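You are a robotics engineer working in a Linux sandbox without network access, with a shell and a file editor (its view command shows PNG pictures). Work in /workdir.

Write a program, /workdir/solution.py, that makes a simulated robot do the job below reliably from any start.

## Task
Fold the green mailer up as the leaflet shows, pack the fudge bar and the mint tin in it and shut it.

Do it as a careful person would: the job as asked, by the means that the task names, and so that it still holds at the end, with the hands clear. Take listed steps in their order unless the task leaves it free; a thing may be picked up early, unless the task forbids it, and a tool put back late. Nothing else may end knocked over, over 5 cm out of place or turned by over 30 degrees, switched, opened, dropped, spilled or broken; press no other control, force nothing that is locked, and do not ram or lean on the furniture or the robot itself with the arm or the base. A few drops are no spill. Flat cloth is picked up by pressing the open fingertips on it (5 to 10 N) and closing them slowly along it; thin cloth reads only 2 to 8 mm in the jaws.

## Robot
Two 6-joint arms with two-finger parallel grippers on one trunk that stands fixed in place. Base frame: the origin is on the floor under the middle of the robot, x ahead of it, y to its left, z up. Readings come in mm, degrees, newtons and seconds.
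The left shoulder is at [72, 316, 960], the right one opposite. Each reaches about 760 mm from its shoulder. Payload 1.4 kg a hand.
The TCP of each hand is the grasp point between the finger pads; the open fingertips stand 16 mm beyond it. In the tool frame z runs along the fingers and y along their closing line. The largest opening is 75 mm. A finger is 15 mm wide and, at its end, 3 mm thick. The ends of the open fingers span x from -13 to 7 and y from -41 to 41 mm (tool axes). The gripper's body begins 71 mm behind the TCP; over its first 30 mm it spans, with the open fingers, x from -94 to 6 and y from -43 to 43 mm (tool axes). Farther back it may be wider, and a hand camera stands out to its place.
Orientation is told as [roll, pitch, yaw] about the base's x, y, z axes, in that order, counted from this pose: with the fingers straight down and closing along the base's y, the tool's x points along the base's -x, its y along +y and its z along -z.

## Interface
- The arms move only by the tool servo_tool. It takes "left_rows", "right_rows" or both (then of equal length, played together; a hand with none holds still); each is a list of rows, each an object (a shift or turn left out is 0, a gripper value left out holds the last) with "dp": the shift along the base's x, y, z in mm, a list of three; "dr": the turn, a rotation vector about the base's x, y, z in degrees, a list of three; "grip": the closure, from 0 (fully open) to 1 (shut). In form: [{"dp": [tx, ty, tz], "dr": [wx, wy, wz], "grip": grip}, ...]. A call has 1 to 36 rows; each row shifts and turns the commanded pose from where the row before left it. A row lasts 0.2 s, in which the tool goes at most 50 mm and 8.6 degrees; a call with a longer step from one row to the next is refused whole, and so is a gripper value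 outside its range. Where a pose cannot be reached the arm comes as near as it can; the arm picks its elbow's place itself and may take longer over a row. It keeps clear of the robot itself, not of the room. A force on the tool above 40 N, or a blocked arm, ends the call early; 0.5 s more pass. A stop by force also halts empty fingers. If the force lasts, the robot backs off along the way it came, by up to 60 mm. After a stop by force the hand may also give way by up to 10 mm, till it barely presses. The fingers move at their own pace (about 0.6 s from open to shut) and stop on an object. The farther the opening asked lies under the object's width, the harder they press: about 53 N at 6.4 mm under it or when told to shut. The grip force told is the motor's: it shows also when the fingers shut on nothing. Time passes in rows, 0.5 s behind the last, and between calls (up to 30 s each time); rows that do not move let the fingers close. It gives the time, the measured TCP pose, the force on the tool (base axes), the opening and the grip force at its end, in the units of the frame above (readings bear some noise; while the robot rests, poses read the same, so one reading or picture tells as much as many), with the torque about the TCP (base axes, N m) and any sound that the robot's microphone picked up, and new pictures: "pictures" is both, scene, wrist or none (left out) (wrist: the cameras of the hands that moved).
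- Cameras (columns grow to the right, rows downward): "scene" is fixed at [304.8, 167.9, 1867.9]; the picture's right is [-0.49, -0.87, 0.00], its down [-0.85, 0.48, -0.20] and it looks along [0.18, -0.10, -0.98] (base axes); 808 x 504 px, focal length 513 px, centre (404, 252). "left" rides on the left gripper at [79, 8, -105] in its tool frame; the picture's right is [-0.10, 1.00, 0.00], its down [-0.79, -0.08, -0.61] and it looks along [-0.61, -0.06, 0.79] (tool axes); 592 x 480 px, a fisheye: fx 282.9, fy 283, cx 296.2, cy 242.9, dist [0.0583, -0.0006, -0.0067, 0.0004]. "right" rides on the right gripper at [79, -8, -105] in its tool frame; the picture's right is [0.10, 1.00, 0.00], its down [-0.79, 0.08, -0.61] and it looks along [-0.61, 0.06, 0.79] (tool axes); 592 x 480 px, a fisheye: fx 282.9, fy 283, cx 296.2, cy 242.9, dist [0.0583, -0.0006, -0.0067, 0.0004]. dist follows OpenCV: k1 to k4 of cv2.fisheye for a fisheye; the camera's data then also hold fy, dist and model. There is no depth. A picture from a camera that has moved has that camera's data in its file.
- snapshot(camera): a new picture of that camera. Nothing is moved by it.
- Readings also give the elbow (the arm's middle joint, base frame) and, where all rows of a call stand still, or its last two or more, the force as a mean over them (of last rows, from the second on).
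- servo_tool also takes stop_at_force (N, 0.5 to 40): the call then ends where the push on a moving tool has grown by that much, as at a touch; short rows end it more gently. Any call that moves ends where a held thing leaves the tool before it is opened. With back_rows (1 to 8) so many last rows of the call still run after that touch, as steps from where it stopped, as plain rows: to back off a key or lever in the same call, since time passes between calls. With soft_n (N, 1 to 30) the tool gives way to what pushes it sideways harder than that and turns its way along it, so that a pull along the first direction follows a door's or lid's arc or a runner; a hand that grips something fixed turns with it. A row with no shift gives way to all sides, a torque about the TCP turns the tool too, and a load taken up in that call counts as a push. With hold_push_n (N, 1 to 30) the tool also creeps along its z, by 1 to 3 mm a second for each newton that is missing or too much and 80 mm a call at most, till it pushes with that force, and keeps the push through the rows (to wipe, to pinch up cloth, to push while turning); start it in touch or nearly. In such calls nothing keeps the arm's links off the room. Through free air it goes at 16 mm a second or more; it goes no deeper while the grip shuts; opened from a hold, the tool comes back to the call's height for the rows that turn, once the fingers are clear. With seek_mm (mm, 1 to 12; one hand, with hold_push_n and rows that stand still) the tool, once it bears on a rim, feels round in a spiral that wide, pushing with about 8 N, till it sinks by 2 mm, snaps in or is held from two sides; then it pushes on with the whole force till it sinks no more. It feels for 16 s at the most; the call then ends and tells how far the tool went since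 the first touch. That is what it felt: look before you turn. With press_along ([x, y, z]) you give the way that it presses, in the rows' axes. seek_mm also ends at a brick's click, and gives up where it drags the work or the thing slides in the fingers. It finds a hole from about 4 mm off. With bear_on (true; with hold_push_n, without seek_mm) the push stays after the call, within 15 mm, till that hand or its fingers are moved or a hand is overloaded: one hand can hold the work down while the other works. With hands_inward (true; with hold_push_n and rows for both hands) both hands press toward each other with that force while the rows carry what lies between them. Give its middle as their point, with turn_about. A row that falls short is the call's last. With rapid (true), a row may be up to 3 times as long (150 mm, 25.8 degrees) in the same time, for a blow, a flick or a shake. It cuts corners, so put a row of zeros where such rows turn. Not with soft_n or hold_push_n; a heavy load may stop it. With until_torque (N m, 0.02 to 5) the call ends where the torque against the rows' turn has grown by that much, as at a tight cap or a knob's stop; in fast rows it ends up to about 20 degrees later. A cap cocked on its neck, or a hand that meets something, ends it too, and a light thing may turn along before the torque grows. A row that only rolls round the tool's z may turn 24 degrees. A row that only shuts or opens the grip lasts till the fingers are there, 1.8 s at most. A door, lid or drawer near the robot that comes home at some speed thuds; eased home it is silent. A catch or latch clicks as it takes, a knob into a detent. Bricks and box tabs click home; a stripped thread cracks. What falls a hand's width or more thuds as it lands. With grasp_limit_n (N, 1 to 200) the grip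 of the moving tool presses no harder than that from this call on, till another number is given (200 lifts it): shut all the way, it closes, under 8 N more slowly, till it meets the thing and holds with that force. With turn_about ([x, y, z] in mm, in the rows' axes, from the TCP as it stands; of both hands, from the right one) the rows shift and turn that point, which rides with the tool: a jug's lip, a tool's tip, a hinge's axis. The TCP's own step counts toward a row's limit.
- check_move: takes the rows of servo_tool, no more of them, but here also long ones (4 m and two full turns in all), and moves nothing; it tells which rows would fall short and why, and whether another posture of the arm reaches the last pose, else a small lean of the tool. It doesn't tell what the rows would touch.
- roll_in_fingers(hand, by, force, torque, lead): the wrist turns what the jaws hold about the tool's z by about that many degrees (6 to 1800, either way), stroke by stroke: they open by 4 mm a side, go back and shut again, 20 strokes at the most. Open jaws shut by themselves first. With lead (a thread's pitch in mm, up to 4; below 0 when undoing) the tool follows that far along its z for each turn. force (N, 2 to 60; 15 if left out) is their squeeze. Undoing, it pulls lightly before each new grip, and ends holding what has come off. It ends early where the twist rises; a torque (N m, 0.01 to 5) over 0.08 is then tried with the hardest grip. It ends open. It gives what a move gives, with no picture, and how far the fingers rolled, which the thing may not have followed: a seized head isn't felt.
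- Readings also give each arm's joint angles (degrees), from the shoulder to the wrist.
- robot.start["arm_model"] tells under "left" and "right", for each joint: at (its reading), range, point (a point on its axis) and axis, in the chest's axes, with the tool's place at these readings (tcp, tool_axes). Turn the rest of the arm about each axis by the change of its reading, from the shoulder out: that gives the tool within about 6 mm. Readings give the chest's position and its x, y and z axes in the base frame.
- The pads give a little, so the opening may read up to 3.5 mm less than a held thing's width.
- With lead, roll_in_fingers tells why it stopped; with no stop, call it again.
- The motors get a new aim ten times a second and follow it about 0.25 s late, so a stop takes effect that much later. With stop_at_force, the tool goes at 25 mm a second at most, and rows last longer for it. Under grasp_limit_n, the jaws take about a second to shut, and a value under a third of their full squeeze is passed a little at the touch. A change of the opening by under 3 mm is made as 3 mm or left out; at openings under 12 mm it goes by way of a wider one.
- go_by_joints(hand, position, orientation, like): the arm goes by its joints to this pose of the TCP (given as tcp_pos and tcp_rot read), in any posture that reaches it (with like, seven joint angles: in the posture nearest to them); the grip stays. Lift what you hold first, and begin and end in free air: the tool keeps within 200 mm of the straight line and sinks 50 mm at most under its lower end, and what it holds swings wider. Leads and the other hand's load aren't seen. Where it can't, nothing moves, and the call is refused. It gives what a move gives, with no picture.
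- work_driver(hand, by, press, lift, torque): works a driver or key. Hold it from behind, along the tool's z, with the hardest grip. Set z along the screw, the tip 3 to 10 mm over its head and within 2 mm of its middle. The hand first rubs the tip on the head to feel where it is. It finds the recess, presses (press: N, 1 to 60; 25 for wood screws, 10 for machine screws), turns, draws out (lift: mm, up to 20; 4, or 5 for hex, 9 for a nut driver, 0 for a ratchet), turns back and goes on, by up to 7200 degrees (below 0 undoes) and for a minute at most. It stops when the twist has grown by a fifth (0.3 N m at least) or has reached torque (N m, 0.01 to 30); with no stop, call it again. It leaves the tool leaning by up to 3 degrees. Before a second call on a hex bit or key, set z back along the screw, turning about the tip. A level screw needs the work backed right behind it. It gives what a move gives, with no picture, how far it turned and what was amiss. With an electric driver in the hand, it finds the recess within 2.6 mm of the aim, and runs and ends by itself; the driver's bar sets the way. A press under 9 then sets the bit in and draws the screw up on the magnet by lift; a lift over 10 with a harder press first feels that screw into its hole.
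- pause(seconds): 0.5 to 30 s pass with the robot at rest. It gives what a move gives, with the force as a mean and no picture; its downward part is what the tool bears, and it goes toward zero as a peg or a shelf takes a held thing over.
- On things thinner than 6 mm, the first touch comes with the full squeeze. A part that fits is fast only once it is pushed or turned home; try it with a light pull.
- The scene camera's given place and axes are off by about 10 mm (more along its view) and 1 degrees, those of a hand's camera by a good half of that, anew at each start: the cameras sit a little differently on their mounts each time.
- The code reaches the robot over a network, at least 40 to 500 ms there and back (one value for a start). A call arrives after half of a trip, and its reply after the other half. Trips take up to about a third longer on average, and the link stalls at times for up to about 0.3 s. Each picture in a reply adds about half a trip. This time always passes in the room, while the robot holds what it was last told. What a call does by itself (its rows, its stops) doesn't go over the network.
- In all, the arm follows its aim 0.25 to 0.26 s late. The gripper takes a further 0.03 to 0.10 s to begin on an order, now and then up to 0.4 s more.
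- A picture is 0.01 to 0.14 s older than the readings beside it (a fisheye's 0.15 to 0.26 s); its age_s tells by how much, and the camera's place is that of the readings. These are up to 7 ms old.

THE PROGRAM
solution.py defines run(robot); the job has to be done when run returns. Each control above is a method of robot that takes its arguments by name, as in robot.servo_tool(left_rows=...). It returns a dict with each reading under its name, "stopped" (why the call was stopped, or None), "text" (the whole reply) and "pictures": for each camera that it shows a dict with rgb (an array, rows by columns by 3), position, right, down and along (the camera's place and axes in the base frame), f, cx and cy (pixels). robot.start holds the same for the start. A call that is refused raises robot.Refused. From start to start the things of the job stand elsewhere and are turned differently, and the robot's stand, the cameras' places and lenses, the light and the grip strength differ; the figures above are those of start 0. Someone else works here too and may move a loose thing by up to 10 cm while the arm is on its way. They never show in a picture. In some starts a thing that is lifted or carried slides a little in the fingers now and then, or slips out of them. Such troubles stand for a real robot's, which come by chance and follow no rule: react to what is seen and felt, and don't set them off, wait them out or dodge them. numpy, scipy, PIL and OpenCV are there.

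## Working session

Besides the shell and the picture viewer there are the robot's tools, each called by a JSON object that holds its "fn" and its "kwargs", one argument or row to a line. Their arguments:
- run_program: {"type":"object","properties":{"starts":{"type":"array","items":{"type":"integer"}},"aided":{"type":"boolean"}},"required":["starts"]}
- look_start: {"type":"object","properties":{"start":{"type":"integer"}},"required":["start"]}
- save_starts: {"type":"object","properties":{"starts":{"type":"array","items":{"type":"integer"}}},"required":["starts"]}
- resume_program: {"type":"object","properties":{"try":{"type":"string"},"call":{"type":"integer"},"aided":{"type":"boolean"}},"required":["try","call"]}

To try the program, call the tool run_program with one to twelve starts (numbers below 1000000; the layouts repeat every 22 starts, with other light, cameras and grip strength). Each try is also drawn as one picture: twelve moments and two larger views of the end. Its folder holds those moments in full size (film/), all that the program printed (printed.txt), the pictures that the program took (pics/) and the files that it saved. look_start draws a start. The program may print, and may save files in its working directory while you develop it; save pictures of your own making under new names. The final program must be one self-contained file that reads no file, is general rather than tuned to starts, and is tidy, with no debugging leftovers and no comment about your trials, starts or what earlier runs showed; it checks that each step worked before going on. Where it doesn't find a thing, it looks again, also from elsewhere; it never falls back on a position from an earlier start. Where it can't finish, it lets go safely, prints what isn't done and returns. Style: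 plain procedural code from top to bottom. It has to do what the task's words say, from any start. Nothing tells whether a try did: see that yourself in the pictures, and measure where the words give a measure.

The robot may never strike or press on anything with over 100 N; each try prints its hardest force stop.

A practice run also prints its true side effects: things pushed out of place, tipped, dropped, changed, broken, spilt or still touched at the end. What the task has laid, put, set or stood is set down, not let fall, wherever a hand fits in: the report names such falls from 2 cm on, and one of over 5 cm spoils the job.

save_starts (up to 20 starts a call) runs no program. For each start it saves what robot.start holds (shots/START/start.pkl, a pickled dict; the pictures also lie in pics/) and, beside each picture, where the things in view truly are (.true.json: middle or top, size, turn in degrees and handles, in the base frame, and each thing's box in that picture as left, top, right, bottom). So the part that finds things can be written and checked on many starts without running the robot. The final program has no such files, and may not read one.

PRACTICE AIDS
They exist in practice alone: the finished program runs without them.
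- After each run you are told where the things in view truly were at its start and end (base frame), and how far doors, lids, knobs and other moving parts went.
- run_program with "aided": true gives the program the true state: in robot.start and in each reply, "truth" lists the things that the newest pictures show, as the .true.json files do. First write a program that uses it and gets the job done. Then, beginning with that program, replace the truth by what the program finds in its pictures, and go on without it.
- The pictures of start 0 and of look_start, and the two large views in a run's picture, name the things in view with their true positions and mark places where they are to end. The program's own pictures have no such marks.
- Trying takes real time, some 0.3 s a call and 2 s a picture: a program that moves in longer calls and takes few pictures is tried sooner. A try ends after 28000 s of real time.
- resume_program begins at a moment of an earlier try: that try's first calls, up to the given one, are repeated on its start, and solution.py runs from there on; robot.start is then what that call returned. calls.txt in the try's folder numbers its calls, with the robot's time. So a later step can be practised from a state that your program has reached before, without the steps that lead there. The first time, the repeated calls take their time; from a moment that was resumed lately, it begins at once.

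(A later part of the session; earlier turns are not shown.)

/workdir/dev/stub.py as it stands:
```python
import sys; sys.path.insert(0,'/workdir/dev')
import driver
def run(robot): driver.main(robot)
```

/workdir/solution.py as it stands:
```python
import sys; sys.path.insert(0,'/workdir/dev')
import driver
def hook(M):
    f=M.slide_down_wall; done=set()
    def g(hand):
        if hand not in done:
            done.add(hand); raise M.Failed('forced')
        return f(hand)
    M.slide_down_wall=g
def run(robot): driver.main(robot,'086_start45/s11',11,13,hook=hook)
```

```bash
cd /workdir && cat dev/parts/40_motion.py dev/parts/58_locate.py dev/parts/60_tools.py
```

```text
# ---------------------------------------------------------------- moving

def joints_now(hand):
    return np.array(rig.reply[hand + "_joint angles"])[JOINTS]


def pose_now(hand):
    return true_pose(rig.arms[hand], joints_now(hand))


def aimed_pose(hand):
    return true_pose(rig.arms[hand], rig.arms[hand].posture)


def lag(hand):
    return np.linalg.norm(pose_now(hand)[0] - aimed_pose(hand)[0])


def width_now(hand):
    return rig.reply[hand + "_width"]


def stop(position, axes, opening=None, force=(0, 0, 0)):
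    """A waypoint: the hand's pose, its opening, and the force that it puts on what it touches there."""
    return position, axes, opening, np.array(force, float)


def send(tracks, **options):
    """Make one call, with a row for each entry of the hands' tracks."""
    rows, before = {}, {hand: dict(vars(rig.arms[hand])) for hand in tracks}
    for hand, track in tracks.items():
        arm = rig.arms[hand]
        rows[hand + "_rows"] = []
        for arm.posture, opening, arm.force in track:
            aim = leaning_in(arm, arm.posture, arm.force)
            (p0, r0), (p1, r1) = model_pose(arm, arm.aim), model_pose(arm, aim)
            row = {"dp": (p1 - p0 - TIP * (r1[:, 2] - r0[:, 2])).tolist(), "dr": rotvec(r1 @ r0.T).tolist()}
            if opening != arm.opening:
                row["grip"] = float(1 - opening / OPEN)
            rows[hand + "_rows"].append(row)
            arm.aim, arm.opening = aim, opening
    try:
        rig.reply = rig.robot.servo_tool(**rows, **options)
    except rig.robot.Refused as refusal:
        for hand in tracks:
            vars(rig.arms[hand]).update(before[hand])
        raise Failed(f"a move was refused: {refusal}") from None
    rig.clicks += "click" in rig.reply["text"]


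def cut_short(hand, track):
    """Note that a hand has stopped at the track's first entry, and give the track with a lead back into it."""
    arm = rig.arms[hand]
    joints, arm.opening, force = track[0]
    arm.aim = arm.posture = joints_now(hand)
    arm.force = np.zeros(3)
    return [(arm.aim + share * (joints - arm.aim), arm.opening, share * force) for share in np.arange(1, 6) / 6] + track


def play(tracks, resumptions=3, **options):
    """Take the hands along their tracks, lists of (posture, opening, force).  Where the robot stops because card
    has slid out from between open fingers, the hands go on."""
    count = max(len(track) for track in tracks.values())
    tracks = {hand: track + track[-1:] * (count - len(track)) for hand, track in tracks.items()}
    for first in range(0, count, 36):
        send({hand: track[first:first + 36] for hand, track in tracks.items()}, **options)
        stopped = rig.reply["stopped"]
        if stopped:
            row = re.search(r"row (\d+)", stopped)
            done = min(count, first + (int(row[1]) if row else 36))
            standing = {hand: [(arm.posture, arm.opening, arm.force)] for hand, arm in rig.arms.items()}
            remains = {hand: cut_short(hand, tracks[hand][done - 1:] if hand in tracks else standing[hand])
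                       for hand in HANDS}
            loss = re.search(r"(left|right) hand.*held thing left", stopped)
            if loss and rig.arms[loss[1]].opening > 0 and resumptions:
                return play(remains, resumptions - 1)
            raise Failed(f"a move was cut short: {stopped}")
        if "out of reach" in rig.reply["text"]:
            for hand, track in tracks.items():
                cut_short(hand, track[first:first + 36][-1:])
            raise Failed("a move was out of reach")


def straight_track(hand, stops, speed=80, turn=32, start=None):
    """The track through the stops in straight lines; None if it is out of reach."""
    arm = rig.arms[hand]
    joints, opening, force = start or (arm.posture, arm.opening, arm.force)
    (position, axes), track = true_pose(arm, joints), []
    for target, target_axes, target_opening, target_force in stops:
        target_opening = opening if target_opening is None else target_opening
        shift, twist = target - position, rotvec(target_axes @ axes.T)
        steps = int(np.ceil(max(np.linalg.norm(shift) / (0.2 * speed), np.linalg.norm(twist) / (0.2 * turn),
                                np.linalg.norm(target_force - force) / (0.05 * speed), 0.5)))
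        for share in np.arange(1, steps + 1) / steps:
            joints = solve_joints(arm, (position + share * shift, rotation(share * twist) @ axes), joints)
            if joints is None:
                return None
            track.append((joints, round(opening + share * (target_opening - opening), 1),
                          force + share * (target_force - force)))
        position, axes, opening, force = target, target_axes, target_opening, target_force
    return track


def move(hand, stops, speed=80, turn=32, hold=0.0, **options):
    """Take one hand through the stops, and let it stay at the last for `hold` seconds."""
    track = straight_track(hand, stops, speed, turn)
    if track is None:
        raise Failed(f"the {hand} hand can't reach its path")
    play({hand: track + track[-1:] * round(hold / 0.2)}, **options)


def set_opening(hand, opening, hold=0.6, **options):
    """Move the fingers.  A hand that pushes creeps on meanwhile, as rows that stand still would take its push away."""
    arm = rig.arms[hand]
    track = [(arm.posture, opening, arm.force * (1.02 + 0.02 * row)) for row in range(round(hold / 0.2))]
    play({hand: track}, **options)


def joint_track(hand, postures, opening):
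    """The track that goes by the joints from each of the postures to the next."""
    arm, track = rig.arms[hand], []
    for a, b in zip(postures, postures[1:]):
        poses = [model_pose(arm, joints) for joints in np.linspace(a, b, 9)]
        rows = max(max(np.linalg.norm(p1 - p0) / 42, np.linalg.norm(rotvec(r1 @ r0.T)) / 8)
                   for (p0, r0), (p1, r1) in zip(poses, poses[1:]))
        track += list(np.linspace(a, b, int(8 * rows) + 2)[1:])
    return [(joints, arm.opening if i < len(track) // 3 else opening, np.zeros(3)) for i, joints in enumerate(track)]


def obstacle_points():
    points = [mailer_points(box.place, box.folds), mailer_points(box.place, box.folds, "rim"), rig.fixtures]
    points += [item_points(name, place) for name, place in rig.items.items()]
    points = np.vstack(points)
    return points[points[:, 2] > 5]


def route(hand, goal, opening, slack=0):
    """A track to the posture `goal` that keeps clear of everything, or None.  `slack` lets it pass that much closer."""
    arm, obstacles = rig.arms[hand], obstacle_points()
    widths = {opening, arm.opening}

    def clearance(joints):
        return min(min(room_clearance(hand, joints, w, obstacles), self_clearance(hand, joints, w) + 8) for w in widths)

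    def is_clear(a, b):
        ends = [(nodes[i], room) for i, room in enumerate(room_at_ends) if i in (a, b)]
        for joints in np.linspace(nodes[a], nodes[b], int(np.abs(nodes[a] - nodes[b]).max() / 2.5) + 4)[1:-1]:
            needed = min([14] + [room - 1 + 0.3 * np.abs(joints - end).max() for end, room in ends])
            if clearance(joints) + slack < needed:
                return False
        return True

    nodes, aside = [arm.posture, goal], vec(0, -SIDE[hand], 0)
    room_at_ends = [clearance(joints) for joints in nodes]
    for end in nodes[:2]:
        position, axes = true_pose(arm, end)
        places = [position - d * axes[:, 2] for d in (40, 100)] + [position + vec(0, 0, d) for d in (50, 120)]
        places += [vec(*position[:2], z) + d * aside + vec(x, 0, 0)
                   for z in (position[2] + 40, 200, 275) for d in (0, 110, 220) for x in (0, -80)]
        nodes += [solve_joints(arm, (place, axes), end) for place in places]
        nodes += [posture(hand, (place, tool_axes(0, 0, back)))
                  for place in places[4:] for back in (0, 30) if place[2] > 190]
    nodes = np.array(nodes[:2] + [joints for joints in nodes[2:] if joints is not None and clearance(joints) > 14])
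    costs, checked = np.linalg.norm((nodes[:, None] - nodes) * vec(1, 1, 1, 0.7, 0.7, 0.4), axis=2) + 4, set()
    for _ in range(400):
        before = dijkstra(costs, indices=0, return_predecessors=True)[1]
        if before[1] < 0:
            break
        way = [1]
        while way[0] != 0:
            way.insert(0, before[way[0]])
        for a, b in zip(way, way[1:]):
            if (a, b) not in checked and not is_clear(a, b):
                costs[a, b] = costs[b, a] = 0
                break
            checked.add((a, b))
        else:
            return joint_track(hand, list(nodes[way]), opening)
    return None


def travel(hand, place, hold=0.2, **options):
    """Go through free air to a stop."""
    goal, opening = posture(hand, place), rig.arms[hand].opening if place[2] is None else place[2]
    track = None if goal is None else route(hand, goal, opening) or route(hand, goal, opening, 8)
    if track is None:
        raise Failed(f"the {hand} hand finds no way to its place")
    play({hand: track + track[-1:] * round(hold / 0.2)}, **options)


def rest_pose(hand):
    return stop(vec(290, -330 * SIDE[hand], 190), tool_axes(0), 0)


def is_resting(hand):
    return np.linalg.norm(aimed_pose(hand)[0] - rest_pose(hand)[0]) < 0.2


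def rest(hand):
    if not is_resting(hand):
        travel(hand, rest_pose(hand))


def let_go(hand):
    """Stop pushing and open the fingers round what they hold, setting an item down first."""
    arm, width = rig.arms[hand], width_now(hand)
    position, axes = pose_now(hand)
    if arm.force.any():
        move(hand, [stop(position, axes)], hold=0.2)
    if arm.opening == 0 and width > 40 and axes[2, 2] < -0.6:
        with suppress(Failed):
            move(hand, [stop(vec(*position[:2], 9), axes)], 25, stop_at_force=10)
    if arm.opening < 40 and width > 1.5:
        set_opening(hand, float(np.clip(width + 8, 40, OPEN)))


def draw_back(hand):
    position, axes = pose_now(hand)
    for back, up in ((70, 50), (35, 70), (0, 90), (70, 0), (35, 0)):
        stops = [stop(position - b * axes[:, 2] + vec(0, 0, z), axes) for b, z in ((0, 0), (back, 0), (back, up))]
        if straight_track(hand, stops):
            return move(hand, stops, hold=0.2)


def take_bearings(hand):
    """In free air, tell the robot outright where the hand is to stand, as a stop may have changed its command."""
    arm = rig.arms[hand]
    joints = joints_now(hand)
    rig.reply = rig.robot.go_by_joints(hand=hand, position=list(rig.reply[hand + "_tcp_pos"]),
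                                       orientation=list(rig.reply[hand + "_tcp_rot"]))
    arm.aim = arm.posture = joints
    arm.force = np.zeros(3)


def withdraw():
    """Take both hands off their work, the one that holds the mailer last, and back to their rests."""
    busy = [hand for hand in HANDS if not is_resting(hand)]
    busy.sort(key=lambda hand: (1.2 < width_now(hand) < 5, -pose_now(hand)[0][2]))
    actions = [(action, hand) for hand in busy for action in (let_go, draw_back)]
    for action, hand in actions + [(action, hand) for action in (take_bearings, rest, rest) for hand in busy]:
        with suppress(Failed, rig.robot.Refused):
            action(hand)


# ---------------------------------------------------------------- finding the mailer and the items again

def overlap(views, maps, faces):
    return sum((silhouette(view, faces, 2) * image).sum() for view, image in zip(views, maps))


def fit_mailer(views, names, span):
    """The mailer's place, its folds with the named ones measured, and the share of its outline that fits.
    The hands' views that aren't lined up with the mailer yet are lined up on the way."""
    folds, maps = dict(box.folds), [greenness(view, -1)[::2, ::2] for view in views]
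    swaying = views[3 if box.latched else 1:]
    place = search_place(views, folds, box.place, span, span[0] // 6)
    place = fit_outline(views, lambda values: mailer_faces(values, folds), place, vec(10, 10, 4),
                        "mailer", (15, 9, 6), swaying)[0]
    for name in names + names[:-1][::-1]:
        angles = box.folds[name] + np.arange(-144, 110, 6)
        least, most = {"ear": (-50, 125), "lid": (-26, 98), "floor": (-6, 12)}.get(name.split()[-1], (-6, 125))
        angles = angles[(angles > least) & (angles < most)]
        folds[name] = max(angles, key=lambda angle: overlap(views, maps, mailer_faces(place, {**folds, name: angle}))
                          - len(PANELS[name].face) / 30 * abs(angle - box.folds[name]))
    values, share = fit_outline(
        views, lambda values: mailer_faces(values[:3], {**folds, **dict(zip(names, values[3:]))}),
        np.r_[place, [folds[name] for name in names]], np.r_[10, 10, 4, [3] * len(names)], "mailer", (7, 4, 3), swaying)
    folds.update({name: np.clip(angle, folds[name] - 5, folds[name] + 5) for name, angle in zip(names, values[3:])})
    return values[:3], folds, share


def looks():
    """Ever more views of the table: first with the hands at rest, then from other places.  Once a side wall stands,
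    the scene camera sees too little flat card to line the resting hands' views up by, so they keep their last sway."""
    for hand in HANDS:
        rest(hand)
    views = take_views("scene", *HANDS)
    for view in views[1:] if box.latched else ():
        view.camera = view.camera[0], rig.sways[view.name] @ view.camera[1]
    yield views
    for x, y, heading in ((330, min(440, rig.wall - 140), 25), (340, 170, -20)):
        for hand in HANDS:
            travel(hand, stop(vec(x, -y * SIDE[hand], 215), tool_axes(-heading * SIDE[hand], 0, 12), 0), hold=0.4)
            views = views + take_views(hand)
            rest(hand)
        yield views


def in_mailer(place):
    return box.folds["left outer"] > 60 and (np.abs((place - box.place) @ yawed(box.place[2]))[:2] < (85, 55)).all()


def past_walls(view):
    """The view without what the mailer's raised panels hide."""
    raised = [(np.maximum(rim, (-np.inf, -np.inf, 20)),)
              for rim, _, _ in mailer_faces(box.place, box.folds) if rim[:, 2].max() > 30]
    hidden = cv2.dilate(silhouette(view, raised), np.ones((3, 3))) if raised else 0
    return SimpleNamespace(**{**vars(view), "clear": view.clear * (1 - hidden)})


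def fit_item(name, views):
    """An item's place on the table or in the mailer, or None if the views don't show it."""
    table, (length, width, height) = rig.table, ITEMS[name]
    views = [past_walls(view) for view in views]
    xs, ys = np.arange(table.near + 4, table.far, 4), np.arange(table.right + 8, table.left - 7, 4)
    grid = np.stack([*np.meshgrid(xs, ys, indexing="ij"), np.full((len(xs), len(ys)), height)], axis=-1)
    shown, seen = np.zeros((2, len(xs), len(ys)), np.float32)
    for view in views:
        pixels, sight = project(view, grid), grid - view.camera[0]
        weight = sample(view.clear, pixels) * (sight[..., 2] / np.linalg.norm(sight, axis=-1)) ** 2
        shown += weight * sample(closed(view.colour[name] > 1, 5), pixels)
        seen += weight
    best = (0.5, None)
    for turn in range(-90, 90, 10):
        local = np.abs(np.mgrid[-68:69:4, -68:69:4].transpose(1, 2, 0) @ yawed(turn)[:2, :2])
        beyond = (local - vec(length, width) / 2).max(axis=2)
        inside, around = ([cv2.filter2D(image, -1, part / part.sum(), borderType=cv2.BORDER_CONSTANT)
                           for image in (shown, seen)] for part in (beyond < 0, (beyond > 6) & (beyond < 18)))
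        scores = (inside[0] / (inside[1] + 0.05) - 2 * around[0] / (around[1] + 0.01))[3:-3, 3:-3]
        if scores.max() > best[0]:
            best = scores.max(), vec(*grid[3:-3, 3:-3].reshape(-1, 3)[scores.argmax(), :2], turn)
    if best[1] is None:
        return None
    floor = CARD if in_mailer(best[1]) else 0
    return fit_outline(views, lambda values: item_faces(name, values, floor), best[1], vec(4, 4, 4), name, (8, 5, 3))[0]


def locate(names=(), items=()):
    """Bring the mailer's place, the named folds and the named items up to date."""
    names = [name for name in names if not (box.latched and name in ("front", "back"))]
    for views in looks():
        missing = ["mailer"]
        for span in ((30, 30, 10), (132, 132, 44)):
            lined_up = [SimpleNamespace(**vars(view)) for view in views]
            place, folds, share = fit_mailer(lined_up, names, span)
            if share > 0.6:
                box.place, box.folds = place, folds
                if not box.latched:
                    rig.sways = {old.name: new.camera[1] @ old.camera[1].T for old, new in zip(views[:3], lined_up)}
                places = {name: fit_item(name, lined_up) for name in items}
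                rig.items.update({name: place for name, place in places.items() if place is not None})
                missing = [name for name, place in places.items() if place is None]
                break
        if not missing:
            return
    raise Failed(f"the {missing[0]} doesn't show as it should")


# ---------------------------------------------------------------- holding the mailer down, and lifting a flap

def elbow_room(hand, stops):
    """How much room a way through the stops leaves to the joints' limits and to the robot itself."""
    arm, first = rig.arms[hand], posture(hand, stops[0])
    track = None if first is None else straight_track(hand, stops, 250, 100, (first, stops[0][2], stops[0][3]))
    if track is None:
        return -np.inf
    away = posture(OTHER[hand], rest_pose(OTHER[hand]))
    aims = [(leaning_in(arm, joints, force), opening) for joints, opening, force in track]
    return min(min(2 * joint_margin(arm, aim), self_clearance(hand, aim, opening, away)) for aim, opening in aims)


def roomy(hand, choices):
    """The first of these lists of stops that leaves enough room, or else the one that leaves the most."""
    return max(choices, key=lambda stops: min(elbow_room(hand, stops), 14))


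def hold_stops(point, axes, force):
    point = point - vec(0, 0, min(axes[2] @ (x, y, 0) for x in (-5, 6) for y in (-3, 3)))
    return [stop(point + vec(0, 0, 25), axes, 0), stop(point, axes, 0), stop(point, axes, 0, (0, 0, -force))]


def hold_down(hand, stops):
    travel(hand, stops[0])
    move(hand, stops[1:], 50)


def let_up(hand, height=30):
    position, axes = aimed_pose(hand)
    move(hand, [stop(position, axes), stop(position + vec(0, 0, height), axes)], 100)


def grip_card(hand, force):
    set_opening(hand, 0, 1.2, grasp_limit_n=force)
    if not 1.2 < width_now(hand) < 9:
        raise Failed(f"the {hand} hand hasn't got the card")


def flap_frame(crease, outward, flip, back=0.0):
    """Gives stops for the outer fingertip in the upright plane that runs from a point of a crease toward `outward`."""
    out = yawed(outward)[:, 0]

    def at(distance, height, tilt, opening, push=0.0, lift=0.0):
        axes = tool_axes(outward + 90 * flip, flip * tilt, back)
        point = vec(*crease[:2], height) + distance * out
        return stop(point + axes[:, 1] * flip * opening / 2, axes, opening, vec(0, 0, lift) - push * out)

    return at


def work(hand, stops, speed=80, turn=32, hold=0.0):
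    """Take a hand through the stops; the other one, if it holds the mailer down, leans against its push."""
    track, other = straight_track(hand, stops, speed, turn), rig.arms[OTHER[hand]]
    if track is None:
        raise Failed(f"the {hand} hand can't reach its path")
    track += track[-1:] * round(hold / 0.2)
    bracing = [(other.posture, other.opening, vec(*-0.5 * force[:2], other.force[2])) for _, _, force in track]
    play({hand: track, OTHER[hand]: bracing} if other.force[2] < 0 else {hand: track})


def swing(hand, stops, speed=80):
    """Push a flap round through the stops, each aimed farther by what the soft arm fell short at those before."""
    extra = np.zeros(3)
    for position, axes, opening, force in stops:
        work(hand, [stop(position + extra, axes, opening, force)], speed)
        extra = np.clip(extra + 0.6 * (position - pose_now(hand)[0]), -14, 14)


def bear_down(hand, force, hold=0.0):
    """Press with this force where the fingertips now stand."""
    move(hand, [stop(pose_now(hand)[0], aimed_pose(hand)[1], None, force)], 100, hold=hold)


def lift_stops(at, length, angle, push=10):
    """Set a fingertip against a flat flap's edge, carry the edge up by friction, and let it go."""
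    stops = [at(length + 12, 25, 6, 40), at(length + 12, 0, 6, 40, 0, -3), at(length, 0, 6, 40, 4, -4),
             at(length, 0, 6, 40, push, -4)]
    for a in np.linspace(0, angle, 7)[1:]:
        stops.append(at(length * cos(a), length * sin(a) + 0.5, 6 - 0.85 * a, 40,
                        push * cos(a) + 2 * sin(a), 2 * cos(a) - push * sin(a)))
    return stops + [stop(*stops[-1][:3]), at(length + 15, length * sin(angle), 10, 40)]


def lift_edge(hand, stops):
    travel(hand, stops[0])
    move(hand, stops[1:2], 60, hold=0.2)
    work(hand, stops[2:4], 40, hold=0.2)
    work(hand, stops[4:-2], 90, hold=1)
    work(hand, stops[-2:], 120)


def pushing(at, angle, radius, force=0.0, tilt=50, down=0.0):
    """The stop at which shut fingers bear on the back of a flap that stands at `angle`."""
    return at(radius * cos(angle) + 4 * sin(angle), radius * sin(angle) - 3 * cos(angle) + 1.5, tilt, 0,
              force * sin(angle), force * cos(angle) - down)
```

```bash
cd /workdir && cp dev/stub.py solution.py && cp -r dev/parts /tmp/parts_088
```

```text
(no output)
```

{"fn": "run_program", "kwargs": {
  "starts": [49,50,51,52,53,55],
  "aided": true
}}

```text
start 49: the program ran to its end; ended at 856 s after 441 calls; force stops 0; side effects: none; picture: runs/088_start49/film.png
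truly, at the start (base frame, mm): green mailer middle [343.0, -16.0, 741.0], turned -84.0 degrees; fudge bar middle [443.0, 392.0, 749.0], turned 143.0 degrees; green mailer inside top [347.0, -16.0, 743.0], turned -84.0 degrees; mint tin middle [378.0, -335.0, 749.0], turned -107.0 degrees; green mailer right front ear middle [268.0, -139.0, 741.0], turned to -0.0 degrees (shut 90.0, open 0.0); green mailer front wall middle [256.0, -25.0, 741.0], turned to 0.0 degrees (shut 90.0, open 0.0); green mailer right outer wall middle [355.0, -140.0, 741.0], turned to -0.0 degrees (shut 90.0, open 0.0); green mailer right wall top middle [359.0, -175.0, 741.0], turned to 0.0 degrees (shut 90.0, open 0.0); green mailer right inner wall middle [362.0, -209.0, 741.0], turned to 0.0 degrees (shut 90.0, open 0.0); green mailer left front ear middle [245.0, 89.0, 741.0], turned to -0.0 degrees (shut 90.0, open 0.0); green mailer right back ear middle [441.0, -122.0, 741.0], turned to 0.0 degrees (shut 90.0, open 0.0); green mailer back wall middle [431.0, -7.0, 741.0], turned to -0.0 degrees (shut 90.0, open 0.0); green mailer left outer wall middle [330.0, 108.0, 741.0], turned to -0.0 degrees (shut 90.0, open 0.0); green mailer left wall top middle [327.0, 143.0, 741.0], turned to 0.0 degrees (shut 90.0, open 0.0); green mailer left inner wall middle [323.0, 177.0, 741.0], turned to 0.0 degrees (shut 90.0, open 0.0); green mailer left back ear middle [417.0, 107.0, 741.0], turned to 0.0 degrees (shut 90.0, open 0.0)
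truly, at the end (base frame, mm): green mailer left wall top middle [410.0, 97.0, 805.0], turned to 88.4 degrees (shut 90.0, open 0.0); green mailer left outer wall middle [409.0, 100.0, 773.0], turned to 89.6 degrees (shut 90.0, open 0.0); green mailer right wall top middle [418.0, -84.0, 805.0], turned to 88.6 degrees (shut 90.0, open 0.0); green mailer left inner wall middle [410.0, 93.0, 774.0], turned to 91.0 degrees (shut 90.0, open 0.0); green mailer left lid wing middle [411.0, 85.0, 779.0], turned to 99.0 degrees (shut 90.0, open 0.0); green mailer right outer wall middle [418.0, -87.0, 773.0], turned to 89.6 degrees (shut 90.0, open 0.0); green mailer right inner wall middle [417.0, -80.0, 774.0], turned to 90.8 degrees (shut 90.0, open 0.0); green mailer right lid wing middle [418.0, -72.0, 779.0], turned to 98.5 degrees (shut 90.0, open 0.0); green mailer lid middle [414.0, 7.0, 802.0], turned to 91.2 degrees (shut 90.0, open 0.0); green mailer front wall middle [357.0, 4.0, 773.0], turned to 89.2 degrees (shut 90.0, open 0.0); green mailer tuck flap middle [360.0, 4.0, 772.0], turned to 88.4 degrees (shut 90.0, open 0.0); chocolate mousse middle [250.0, -650.0, 769.0], turned -90.0 degrees; green mailer back wall middle [469.0, 9.0, 773.0], turned to 91.2 degrees (shut 90.0, open 0.0); pistachio mousse middle [250.0, -725.0, 769.0], turned -90.0 degrees
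truly, parts that move: green mailer right front ear turns from 90 (shut) to 0 (open) degrees: -0 at the start, -6 to 159.8 on the way, 89.5 at the end; green mailer front wall turns from 90 (shut) to 0 (open) degrees: 0 at the start, 0 to 137.8 on the way, 89.2 at the end; green mailer right outer wall turns from 90 (shut) to 0 (open) degrees: -0 at the start, -0 to 90.4 on the way, 89.6 at the end; green mailer right wall top turns from 90 (shut) to 0 (open) degrees: 0 at the start, -0.1 to 91 on the way, 88.6 at the end; green mailer right inner wall turns from 90 (shut) to 0 (open) degrees: 0 at the start, 0 to 111.1 on the way, 90.8 at the end; green mailer left front ear turns from 90 (shut) to 0 (open) degrees: -0 at the start, -6 to 161.5 on the way, 89.5 at the end; green mailer right back ear turns from 90 (shut) to 0 (open) degrees: 0 at the start, -28 to 160.7 on the way, 89.5 at the end; green mailer back wall turns from 90 (shut) to 0 (open) degrees: -0 at the start, -0 to 148.3 on the way, 91.2 at the end
While putting the fudge bar aside: the fudge bar is no longer where it was.
The mailer is folded, packed and shut.

start 50: the program ran to its end; ended at 911 s after 480 calls; force stops 1, the hardest at 40 N; side effects: none; picture: runs/088_start50/film.png
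truly, at the start (base frame, mm): green mailer middle [447.0, 123.0, 741.0], turned -145.0 degrees; fudge bar middle [330.0, 312.0, 749.0], turned -75.0 degrees; mint tin middle [332.0, -123.0, 749.0], turned 11.0 degrees; green mailer right inner wall middle [289.0, 10.0, 741.0], turned to 0.0 degrees (shut 90.0, open 0.0); green mailer right wall top middle [317.0, 30.0, 741.0], turned to 0.0 degrees (shut 90.0, open 0.0); green mailer right outer wall middle [345.0, 51.0, 741.0], turned to -0.0 degrees (shut 90.0, open 0.0); green mailer front wall middle [396.0, 194.0, 741.0], turned to 0.0 degrees (shut 90.0, open 0.0); green mailer right front ear middle [303.0, 127.0, 741.0], turned to -0.0 degrees (shut 90.0, open 0.0); green mailer right back ear middle [404.0, -14.0, 741.0], turned to 0.0 degrees (shut 90.0, open 0.0); green mailer left front ear middle [491.0, 260.0, 741.0], turned to -0.0 degrees (shut 90.0, open 0.0); green mailer right lid wing middle [463.0, -80.0, 741.0], turned to 0.0 degrees (shut 90.0, open 0.0); green mailer back wall middle [498.0, 51.0, 741.0], turned to -0.0 degrees (shut 90.0, open 0.0); green mailer left outer wall middle [549.0, 195.0, 741.0], turned to -0.0 degrees (shut 90.0, open 0.0); green mailer left wall top middle [577.0, 216.0, 741.0], turned to 0.0 degrees (shut 90.0, open 0.0); green mailer lid middle [548.0, -19.0, 741.0], turned to -0.0 degrees (shut 90.0, open 0.0); green mailer left inner wall middle [605.0, 236.0, 741.0], turned to 0.0 degrees (shut 90.0, open 0.0)
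truly, at the end (base frame, mm): green mailer middle [405.0, -2.0, 741.0], turned -92.0 degrees; green mailer right wall top middle [402.0, -92.0, 805.0], turned to 88.2 degrees (shut 90.0, open 0.0); green mailer left wall top middle [408.0, 88.0, 805.0], turned to 88.6 degrees (shut 90.0, open 0.0); green mailer right outer wall middle [402.0, -95.0, 773.0], turned to 89.6 degrees (shut 90.0, open 0.0); green mailer left outer wall middle [408.0, 92.0, 773.0], turned to 89.6 degrees (shut 90.0, open 0.0); green mailer right inner wall middle [402.0, -88.0, 774.0], turned to 91.2 degrees (shut 90.0, open 0.0); green mailer left inner wall middle [408.0, 84.0, 774.0], turned to 90.8 degrees (shut 90.0, open 0.0); green mailer right lid wing middle [403.0, -82.0, 779.0], turned to 95.3 degrees (shut 90.0, open 0.0); green mailer left lid wing middle [409.0, 77.0, 779.0], turned to 97.8 degrees (shut 90.0, open 0.0); chocolate mousse middle [300.0, -650.0, 769.0], turned -90.0 degrees; green mailer front wall middle [348.0, 0.0, 773.0], turned to 89.2 degrees (shut 90.0, open 0.0); green mailer tuck flap middle [351.0, 0.0, 772.0], turned to 88.3 degrees (shut 90.0, open 0.0); green mailer lid middle [405.0, -2.0, 802.0], turned to 91.3 degrees (shut 90.0, open 0.0); green mailer back wall middle [461.0, -4.0, 773.0], turned to 91.1 degrees (shut 90.0, open 0.0); pistachio mousse middle [300.0, -725.0, 769.0], turned -90.0 degrees
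truly, parts that move: green mailer right inner wall turns from 90 (shut) to 0 (open) degrees: 0 at the start, 0 to 110.8 on the way, 91.2 at the end; green mailer right wall top turns from 90 (shut) to 0 (open) degrees: 0 at the start, -0.1 to 89 on the way, 88.2 at the end; green mailer right outer wall turns from 90 (shut) to 0 (open) degrees: -0 at the start, -0 to 90.4 on the way, 89.6 at the end; green mailer front wall turns from 90 (shut) to 0 (open) degrees: 0 at the start, -0.4 to 139.7 on the way, 89.2 at the end; green mailer right front ear turns from 90 (shut) to 0 (open) degrees: -0 at the start, -9.9 to 155 on the way, 89.5 at the end; green mailer right back ear turns from 90 (shut) to 0 (open) degrees: 0 at the start, -40.4 to 158.3 on the way, 89.5 at the end; green mailer left front ear turns from 90 (shut) to 0 (open) degrees: -0 at the start, -9.9 to 164 on the way, 89.5 at the end; green mailer right lid wing turns from 90 (shut) to 0 (open) degrees: 0 at the start, 0 to 172 on the way, 95.3 at the end
While putting the fudge bar aside: the fudge bar is no longer where it was.
While starting the front wall: a move was cut short: stopped in row 11 (left hand): the force on the tool passed its limit at 40 N (the readings are from after the stop); the commanded pose is now the measured one.
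The mailer is folded, packed and shut.

start 51: the program ran to its end; ended at 949 s after 449 calls; force stops 1, the hardest at 40 N; side effects: none; picture: runs/088_start51/film.png
truly, at the start (base frame, mm): green mailer middle [488.0, -33.0, 741.0], turned -56.0 degrees; fudge bar middle [431.0, 329.0, 749.0], turned -3.0 degrees; green mailer inside top [491.0, -31.0, 743.0], turned -56.0 degrees; mint tin middle [452.0, -339.0, 749.0], turned 124.0 degrees; green mailer left inner wall middle [380.0, 129.0, 741.0], turned to 0.0 degrees (shut 90.0, open 0.0); green mailer left wall top middle [399.0, 100.0, 741.0], turned to 0.0 degrees (shut 90.0, open 0.0); green mailer left front ear middle [352.0, 15.0, 741.0], turned to -0.0 degrees (shut 90.0, open 0.0); green mailer front wall middle [414.0, -82.0, 741.0], turned to 0.0 degrees (shut 90.0, open 0.0); green mailer left outer wall middle [418.0, 71.0, 741.0], turned to -0.0 degrees (shut 90.0, open 0.0); green mailer right front ear middle [479.0, -177.0, 741.0], turned to -0.0 degrees (shut 90.0, open 0.0); green mailer left back ear middle [496.0, 111.0, 741.0], turned to 0.0 degrees (shut 90.0, open 0.0); green mailer right outer wall middle [557.0, -137.0, 741.0], turned to -0.0 degrees (shut 90.0, open 0.0); green mailer right wall top middle [576.0, -166.0, 741.0], turned to 0.0 degrees (shut 90.0, open 0.0); green mailer right inner wall middle [595.0, -195.0, 741.0], turned to 0.0 degrees (shut 90.0, open 0.0); green mailer back wall middle [561.0, 16.0, 741.0], turned to -0.0 degrees (shut 90.0, open 0.0); green mailer left lid wing middle [575.0, 151.0, 741.0], turned to 0.0 degrees (shut 90.0, open 0.0)
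truly, at the end (base frame, mm): green mailer left wall top middle [408.0, 91.0, 805.0], turned to 89.7 degrees (shut 90.0, open 0.0); green mailer right wall top middle [405.0, -90.0, 805.0], turned to 87.7 degrees (shut 90.0, open 0.0); green mailer left outer wall middle [408.0, 94.0, 773.0], turned to 89.6 degrees (shut 90.0, open 0.0); green mailer left inner wall middle [408.0, 87.0, 774.0], turned to 89.7 degrees (shut 90.0, open 0.0); green mailer right outer wall middle [405.0, -93.0, 773.0], turned to 89.6 degrees (shut 90.0, open 0.0); green mailer left lid wing middle [409.0, 79.0, 779.0], turned to 98.9 degrees (shut 90.0, open 0.0); green mailer right inner wall middle [405.0, -86.0, 774.0], turned to 91.7 degrees (shut 90.0, open 0.0); green mailer right lid wing middle [407.0, -78.0, 779.0], turned to 99.0 degrees (shut 90.0, open 0.0); green mailer front wall middle [350.0, 1.0, 773.0], turned to 89.3 degrees (shut 90.0, open 0.0); green mailer lid middle [407.0, 0.0, 802.0], turned to 91.3 degrees (shut 90.0, open 0.0); green mailer tuck flap middle [353.0, 1.0, 772.0], turned to 88.3 degrees (shut 90.0, open 0.0); green mailer back wall middle [463.0, 0.0, 773.0], turned to 91.1 degrees (shut 90.0, open 0.0); chocolate mousse middle [400.0, -700.0, 769.0], turned -90.0 degrees
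truly, parts that move: green mailer left inner wall turns from 90 (shut) to 0 (open) degrees: 0 at the start, 0 to 107.5 on the way, 89.7 at the end; green mailer left wall top turns from 90 (shut) to 0 (open) degrees: 0 at the start, 0 to 94.7 on the way, 89.7 at the end; green mailer left front ear turns from 90 (shut) to 0 (open) degrees: -0 at the start, -8.4 to 159.9 on the way, 89.5 at the end; green mailer front wall turns from 90 (shut) to 0 (open) degrees: 0 at the start, 0 to 139 on the way, 89.3 at the end; green mailer left outer wall turns from 90 (shut) to 0 (open) degrees: -0 at the start, -0.2 to 90.4 on the way, 89.6 at the end; green mailer right front ear turns from 90 (shut) to 0 (open) degrees: -0 at the start, -8.4 to 167.4 on the way, 89.5 at the end; green mailer left back ear turns from 90 (shut) to 0 (open) degrees: 0 at the start, -28.3 to 158.3 on the way, 89.5 at the end; green mailer right outer wall turns from 90 (shut) to 0 (open) degrees: -0 at the start, -0 to 90.4 on the way, 89.6 at the end
While folding the back wall up: a move was cut short: stopped in row 5 (left hand): the force on the tool passed its limit at 40 N (the readings are from after the stop); the commanded pose is now the measured one.
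The mailer is folded, packed and shut.

start 52: the program ran to its end; ended at 908 s after 458 calls; force stops 0; side effects: none; picture: runs/088_start52/film.png
truly, at the start (base frame, mm): green mailer middle [483.0, -111.0, 741.0], turned -1.0 degrees; fudge bar middle [448.0, 249.0, 749.0], turned -77.0 degrees; green mailer inside top [483.0, -107.0, 743.0], turned -1.0 degrees; mint tin middle [318.0, -384.0, 749.0], turned -94.0 degrees; green mailer left front ear middle [367.0, -196.0, 741.0], turned to -0.0 degrees (shut 90.0, open 0.0); green mailer left wall top middle [323.0, -108.0, 741.0], turned to 0.0 degrees (shut 90.0, open 0.0); green mailer left inner wall middle [289.0, -108.0, 741.0], turned to 0.0 degrees (shut 90.0, open 0.0); green mailer left outer wall middle [358.0, -109.0, 741.0], turned to -0.0 degrees (shut 90.0, open 0.0); green mailer front wall middle [482.0, -199.0, 741.0], turned to 0.0 degrees (shut 90.0, open 0.0); green mailer left lid wing middle [381.0, 65.0, 741.0], turned to 0.0 degrees (shut 90.0, open 0.0); green mailer left back ear middle [369.0, -23.0, 741.0], turned to 0.0 degrees (shut 90.0, open 0.0); green mailer lid middle [486.0, 63.0, 741.0], turned to -0.0 degrees (shut 90.0, open 0.0); green mailer back wall middle [484.0, -23.0, 741.0], turned to -0.0 degrees (shut 90.0, open 0.0); green mailer tuck flap middle [487.0, 146.0, 741.0], turned to -0.0 degrees (shut 90.0, open 0.0); green mailer right front ear middle [597.0, -199.0, 741.0], turned to -0.0 degrees (shut 90.0, open 0.0); green mailer right outer wall middle [608.0, -113.0, 741.0], turned to -0.0 degrees (shut 90.0, open 0.0)
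truly, at the end (base frame, mm): green mailer middle [383.0, 3.0, 741.0], turned -91.0 degrees; green mailer left wall top middle [385.0, 93.0, 805.0], turned to 87.7 degrees (shut 90.0, open 0.0); green mailer right wall top middle [382.0, -87.0, 805.0], turned to 88.6 degrees (shut 90.0, open 0.0); green mailer left outer wall middle [385.0, 96.0, 773.0], turned to 89.6 degrees (shut 90.0, open 0.0); green mailer right outer wall middle [382.0, -91.0, 773.0], turned to 89.6 degrees (shut 90.0, open 0.0); green mailer left inner wall middle [384.0, 89.0, 774.0], turned to 91.6 degrees (shut 90.0, open 0.0); green mailer right inner wall middle [382.0, -83.0, 774.0], turned to 90.7 degrees (shut 90.0, open 0.0); green mailer left lid wing middle [385.0, 81.0, 779.0], turned to 98.9 degrees (shut 90.0, open 0.0); green mailer right lid wing middle [383.0, -74.0, 779.0], turned to 101.7 degrees (shut 90.0, open 0.0); green mailer lid middle [384.0, 3.0, 802.0], turned to 91.2 degrees (shut 90.0, open 0.0); green mailer front wall middle [327.0, 4.0, 773.0], turned to 89.2 degrees (shut 90.0, open 0.0); green mailer back wall middle [439.0, 2.0, 773.0], turned to 91.2 degrees (shut 90.0, open 0.0); chocolate mousse middle [300.0, -700.0, 769.0], turned -90.0 degrees
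truly, parts that move: green mailer left front ear turns from 90 (shut) to 0 (open) degrees: -0 at the start, -8.7 to 159.3 on the way, 89.5 at the end; green mailer left wall top turns from 90 (shut) to 0 (open) degrees: 0 at the start, 0 to 88.4 on the way, 87.7 at the end; green mailer left inner wall turns from 90 (shut) to 0 (open) degrees: 0 at the start, 0 to 111 on the way, 91.6 at the end; green mailer left outer wall turns from 90 (shut) to 0 (open) degrees: -0 at the start, -0 to 90.4 on the way, 89.6 at the end; green mailer front wall turns from 90 (shut) to 0 (open) degrees: 0 at the start, 0 to 139.1 on the way, 89.2 at the end; green mailer left lid wing turns from 90 (shut) to 0 (open) degrees: 0 at the start, 0 to 172 on the way, 98.9 at the end; green mailer left back ear turns from 90 (shut) to 0 (open) degrees: 0 at the start, -36.8 to 156.5 on the way, 89.5 at the end; green mailer lid turns from 90 (shut) to 0 (open) degrees: -0 at the start, -27.8 to 91.2 on the way, 91.2 at the end
While packing the mint tin: the mint tin is no longer where it was.
While packing the mint tin: a move was cut short: stopped in row 6 (right hand): the held thing left the tool; the commanded pose is now the measured one.
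The mailer is folded, packed and shut.

start 53: the program ran to its end; ended at 1024 s after 464 calls; force stops 0; side effects: none; picture: runs/088_start53/film.png
truly, at the start (base frame, mm): green mailer middle [367.0, 81.0, 741.0], turned -103.0 degrees; fudge bar middle [522.0, 551.0, 749.0], turned 44.0 degrees; green mailer inside top [371.0, 80.0, 743.0], turned -103.0 degrees; mint tin middle [566.0, -137.0, 749.0], turned 36.0 degrees; chocolate mousse middle [300.0, -550.0, 769.0], turned -90.0 degrees; pistachio mousse middle [300.0, -625.0, 769.0], turned -90.0 degrees; red napkin middle [491.0, -650.0, 762.0], its own corners [[414.0, -672.0, 745.0], [484.0, -744.0, 741.0], [566.0, -736.0, 772.0], [409.0, -535.0, 744.0]], 18% lying open; raspberry mousse middle [300.0, -700.0, 769.0], turned -90.0 degrees; lemon mousse middle [300.0, -775.0, 769.0], turned -90.0 degrees; green mailer right inner wall middle [324.0, -108.0, 741.0], turned to 0.0 degrees (shut 90.0, open 0.0); green mailer right wall top middle [332.0, -75.0, 741.0], turned to 0.0 degrees (shut 90.0, open 0.0); green mailer left inner wall middle [410.0, 270.0, 741.0], turned to 0.0 degrees (shut 90.0, open 0.0); green mailer left front ear middle [308.0, 212.0, 741.0], turned to -0.0 degrees (shut 90.0, open 0.0); green mailer left wall top middle [403.0, 237.0, 741.0], turned to 0.0 degrees (shut 90.0, open 0.0); green mailer right back ear middle [426.0, -50.0, 741.0], turned to 0.0 degrees (shut 90.0, open 0.0); green mailer right outer wall middle [340.0, -41.0, 741.0], turned to -0.0 degrees (shut 90.0, open 0.0)
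truly, at the end (base frame, mm): green mailer middle [416.0, 8.0, 741.0], turned -88.0 degrees; chocolate mousse middle [300.0, -550.0, 769.0], turned -90.0 degrees; green mailer left wall top middle [414.0, 98.0, 805.0], turned to 88.6 degrees (shut 90.0, open 0.0); green mailer right wall top middle [419.0, -82.0, 805.0], turned to 90.0 degrees (shut 90.0, open 0.0); green mailer left outer wall middle [414.0, 101.0, 773.0], turned to 89.6 degrees (shut 90.0, open 0.0); green mailer left inner wall middle [414.0, 94.0, 774.0], turned to 90.8 degrees (shut 90.0, open 0.0); green mailer left lid wing middle [415.0, 86.0, 779.0], turned to 98.4 degrees (shut 90.0, open 0.0); green mailer right outer wall middle [419.0, -86.0, 773.0], turned to 89.6 degrees (shut 90.0, open 0.0); green mailer right inner wall middle [419.0, -79.0, 774.0], turned to 89.3 degrees (shut 90.0, open 0.0); green mailer right lid wing middle [419.0, -70.0, 779.0], turned to 100.1 degrees (shut 90.0, open 0.0); pistachio mousse middle [300.0, -625.0, 769.0], turned -90.0 degrees; green mailer front wall middle [359.0, 6.0, 773.0], turned to 89.2 degrees (shut 90.0, open 0.0); green mailer tuck flap middle [362.0, 6.0, 772.0], turned to 88.4 degrees (shut 90.0, open 0.0); green mailer lid middle [417.0, 8.0, 802.0], turned to 91.2 degrees (shut 90.0, open 0.0); green mailer back wall middle [472.0, 9.0, 773.0], turned to 91.2 degrees (shut 90.0, open 0.0); raspberry mousse middle [300.0, -700.0, 769.0], turned -90.0 degrees
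truly, parts that move: green mailer right inner wall turns from 90 (shut) to 0 (open) degrees: 0 at the start, 0 to 110.3 on the way, 89.3 at the end; green mailer right wall top turns from 90 (shut) to 0 (open) degrees: 0 at the start, -0.1 to 90.6 on the way, 90 at the end; green mailer left inner wall turns from 90 (shut) to 0 (open) degrees: 0 at the start, -0.1 to 108.1 on the way, 90.8 at the end; green mailer left front ear turns from 90 (shut) to 0 (open) degrees: -0 at the start, -7.7 to 167.3 on the way, 89.5 at the end; green mailer left wall top turns from 90 (shut) to 0 (open) degrees: 0 at the start, 0 to 89 on the way, 88.6 at the end; green mailer right back ear turns from 90 (shut) to 0 (open) degrees: 0 at the start, -34.1 to 156.3 on the way, 89.5 at the end; green mailer right outer wall turns from 90 (shut) to 0 (open) degrees: -0 at the start, -0 to 90.4 on the way, 89.6 at the end; green mailer left outer wall turns from 90 (shut) to 0 (open) degrees: -0 at the start, -0 to 90.4 on the way, 89.6 at the end
The mailer is folded, packed and shut.

start 55: the program ran to its end; ended at 981 s after 443 calls; force stops 0; side effects: none; picture: runs/088_start55/film.png
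truly, at the start (base frame, mm): green mailer middle [420.0, -54.0, 741.0], turned -97.0 degrees; fudge bar middle [311.0, 246.0, 749.0], turned 164.0 degrees; green mailer inside top [424.0, -54.0, 743.0], turned -97.0 degrees; mint tin middle [428.0, -488.0, 749.0], turned -123.0 degrees; green mailer left front ear middle [348.0, 71.0, 741.0], turned to -0.0 degrees (shut 90.0, open 0.0); green mailer right front ear middle [319.0, -157.0, 742.0], turned to 0.0 degrees (shut 90.0, open 0.0); green mailer right inner wall middle [395.0, -247.0, 742.0], turned to -0.0 degrees (shut 90.0, open 0.0); green mailer right wall top middle [400.0, -213.0, 742.0], turned to -0.0 degrees (shut 90.0, open 0.0); green mailer right outer wall middle [404.0, -178.0, 742.0], turned to 0.0 degrees (shut 90.0, open 0.0); green mailer front wall middle [333.0, -43.0, 741.0], turned to 0.0 degrees (shut 90.0, open 0.0); green mailer left outer wall middle [436.0, 70.0, 741.0], turned to -0.0 degrees (shut 90.0, open 0.0); green mailer left wall top middle [440.0, 105.0, 741.0], turned to -0.0 degrees (shut 90.0, open 0.0); green mailer right back ear middle [491.0, -179.0, 741.0], turned to 0.0 degrees (shut 90.0, open 0.0); green mailer left inner wall middle [444.0, 139.0, 741.0], turned to -0.0 degrees (shut 90.0, open 0.0); green mailer left back ear middle [520.0, 49.0, 741.0], turned to 0.0 degrees (shut 90.0, open 0.0); green mailer back wall middle [507.0, -65.0, 741.0], turned to -0.0 degrees (shut 90.0, open 0.0)
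truly, at the end (base frame, mm): green mailer left wall top middle [400.0, 90.0, 805.0], turned to 88.3 degrees (shut 90.0, open 0.0); green mailer right wall top middle [411.0, -90.0, 805.0], turned to 87.4 degrees (shut 90.0, open 0.0); green mailer left outer wall middle [400.0, 94.0, 773.0], turned to 89.6 degrees (shut 90.0, open 0.0); green mailer left inner wall middle [400.0, 87.0, 774.0], turned to 91.1 degrees (shut 90.0, open 0.0); green mailer left lid wing middle [401.0, 78.0, 779.0], turned to 99.4 degrees (shut 90.0, open 0.0); green mailer right outer wall middle [411.0, -93.0, 773.0], turned to 89.6 degrees (shut 90.0, open 0.0); green mailer right inner wall middle [410.0, -86.0, 774.0], turned to 91.9 degrees (shut 90.0, open 0.0); green mailer right lid wing middle [411.0, -78.0, 779.0], turned to 98.8 degrees (shut 90.0, open 0.0); green mailer lid middle [405.0, 0.0, 802.0], turned to 91.2 degrees (shut 90.0, open 0.0); green mailer front wall middle [348.0, -3.0, 773.0], turned to 89.2 degrees (shut 90.0, open 0.0); green mailer tuck flap middle [351.0, -3.0, 772.0], turned to 88.4 degrees (shut 90.0, open 0.0); green mailer back wall middle [461.0, 4.0, 773.0], turned to 91.2 degrees (shut 90.0, open 0.0)
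truly, parts that move: green mailer left front ear turns from 90 (shut) to 0 (open) degrees: -0 at the start, -7.3 to 158.3 on the way, 89.5 at the end; green mailer right front ear turns from 90 (shut) to 0 (open) degrees: 0 at the start, -7.3 to 165.4 on the way, 89.5 at the end; green mailer right inner wall turns from 90 (shut) to 0 (open) degrees: -0 at the start, -0 to 110.7 on the way, 91.9 at the end; green mailer right wall top turns from 90 (shut) to 0 (open) degrees: -0 at the start, -0 to 88.3 on the way, 87.4 at the end; green mailer right outer wall turns from 90 (shut) to 0 (open) degrees: 0 at the start, 0 to 90.4 on the way, 89.6 at the end; green mailer front wall turns from 90 (shut) to 0 (open) degrees: 0 at the start, 0 to 138.4 on the way, 89.2 at the end; green mailer left outer wall turns from 90 (shut) to 0 (open) degrees: -0 at the start, -0 to 90.4 on the way, 89.6 at the end; green mailer left wall top turns from 90 (shut) to 0 (open) degrees: -0 at the start, -0 to 88.4 on the way, 88.3 at the end
The mailer is folded, packed and shut.
```

```bash
cd /workdir; grep -n -B14 -A14 "force on the tool" runs/088_start50/log.txt | cut -c1-230 | head -60
```

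```text
76-95 looks:929 l @110,-294,189 e-3,1,-1 F-2,-0,-0 w0.4/0 
77-96 looks:929 r @106,363,187 e2,-1,-3 F-3,1,-0 w0.0/44 
78-99 LOCATE n=3 cpu2 396,38,180 err -1.5,0.1,-0.6  fudg 351,436,-0 err 1.4,1.3,-0.3 mint 354,-438,0 err -6.8,-1.2,-0.8 share 0.97 
79-== s03 call 99 t=169
80--- 3 putting the fudge bar aside
81--- 4 putting the mint tin aside
82--- 5 starting the front wall
83-100 rock_floor_up:1215 r @23,105,30 e2,-0,1 F2,2,1 w0.0/44 
84-101 rock_floor_up:1215 r @22,108,1 e1,3,-3 F-0,0,17 w0.0/44 
85-102 lift_edge:1087 l @23,-114,27 e3,-2,-0 F3,-1,0 w40.4/0 
86-103 lift_edge:1088 l @23,-114,3 e3,-2,0 F2,-0,5 w40.3/0 
87-104 lift_edge:1089 l @26,-96,4 e6,4,2 F-1,-6,2 w40.8/3 r @23,105,1 e3,0,-3 F-1,4,17 w0.0/45 
88-105 lift_edge:1090 l @26,-73,84 e5,4,2 F1,-6,1 w40.8/3 r @23,106,1 e2,1,-3 F-2,5,18 w0.0/45 box396,29,180/z27,t28 F=6 B=27 
89-106 lift_edge:1091 l @20,-115,89 e-1,-0,-3 F-6,2,-1 w40.4/0 r @22,107,1 e2,2,-3 F-0,2,18 w0.0/45 box396,36,180/z6,t5 F=0 B=5 
90:107 start_front_wall:1223 l @18,-119,4 e-2,-14,-0 F-1,-0,-0 w1.0/0 stopped in row 11 (left hand): the force on the tool passed its limit at 40 N (t stops so far: 1, the hardest at 40 N
91:PRINT While starting the front wall: a move was cut short: stopped in row 11 (left hand): the force on the tool passed its limit at 40 N (the readings are from after the stop); the commanded pose is now the measured one.
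92-108 draw_back:511 r @24,138,110 e2,4,-8 F0,-1,-1 w0.0/45  stops so far: 1, the hardest at 40 N
93-109 draw_back:511 l @22,-170,97 e3,2,-2 F-1,1,-1 w1.0/0  stops so far: 1, the hardest at 40 N
94-112 withdraw:531 r @104,368,191 e-3,-0,1 F-2,-1,1 w0.0/44  stops so far: 1, the hardest at 40 N
95-113 withdraw:531 l @102,-293,189 e-2,-1,-1 F-2,-1,-0 w1.0/0  stops so far: 1, the hardest at 40 N
96-116 LOCATE n=3 cpu1 395,39,-180 err -0.7,0.8,-0.5 F=7/0 B=5/5 floor=5/-99  share 0.96 
97-117 rock_floor_up:1215 r @20,106,28 e0,1,-1 F1,1,2 w0.0/45  stops so far: 1, the hardest at 40 N
98-118 rock_floor_up:1215 r @21,108,1 e1,3,-3 F-3,2,19 w0.0/45  stops so far: 1, the hardest at 40 N
99-119 lift_edge:1087 l @20,-114,29 e-1,-2,2 F1,-1,0 w40.0/0  stops so far: 1, the hardest at 40 N
100-120 lift_edge:1088 l @21,-114,3 e0,-3,1 F-0,-0,6 w40.0/0 box396,37,180/z1,t0 B=0  stops so far: 1, the hardest at 40 N
101-121 lift_edge:1089 l @23,-95,4 e3,5,1 F-1,-7,1 w40.5/3 r @22,107,1 e1,2,-3 F-2,5,18 w0.0/45 box396,37,180/z1,t1  stops so far: 1, the hardest at 40 N
102-122 lift_edge:1090 l @25,-73,85 e5,4,3 F0,-5,1 w40.4/2 r @21,107,2 e1,2,-3 F-1,4,18 w0.0/45 box396,29,180/z29,t29 F=6 B=29  stops so far: 1, the hardest at 40 N
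103-123 lift_edge:1091 l @20,-116,90 e-1,-1,-1 F-4,2,-1 w40.0/0 r @21,108,1 e0,3,-3 F0,2,19 w0.0/45 box396,37,180/z6,t6 F=0 B=6  stops so far: 1, the hardest at 40 N
104-124 start_front_wall:1223 l @20,-109,4 e-0,-4,-0 F0,-3,2 w0.0/0  stops so far: 1, the hardest at 40 N
105-125 start_front_wall:1224 r @21,105,32 e0,0,-3 F2,1,-1 w0.0/45 box396,37,180/z7,t6  stops so far: 1, the hardest at 40 N
```

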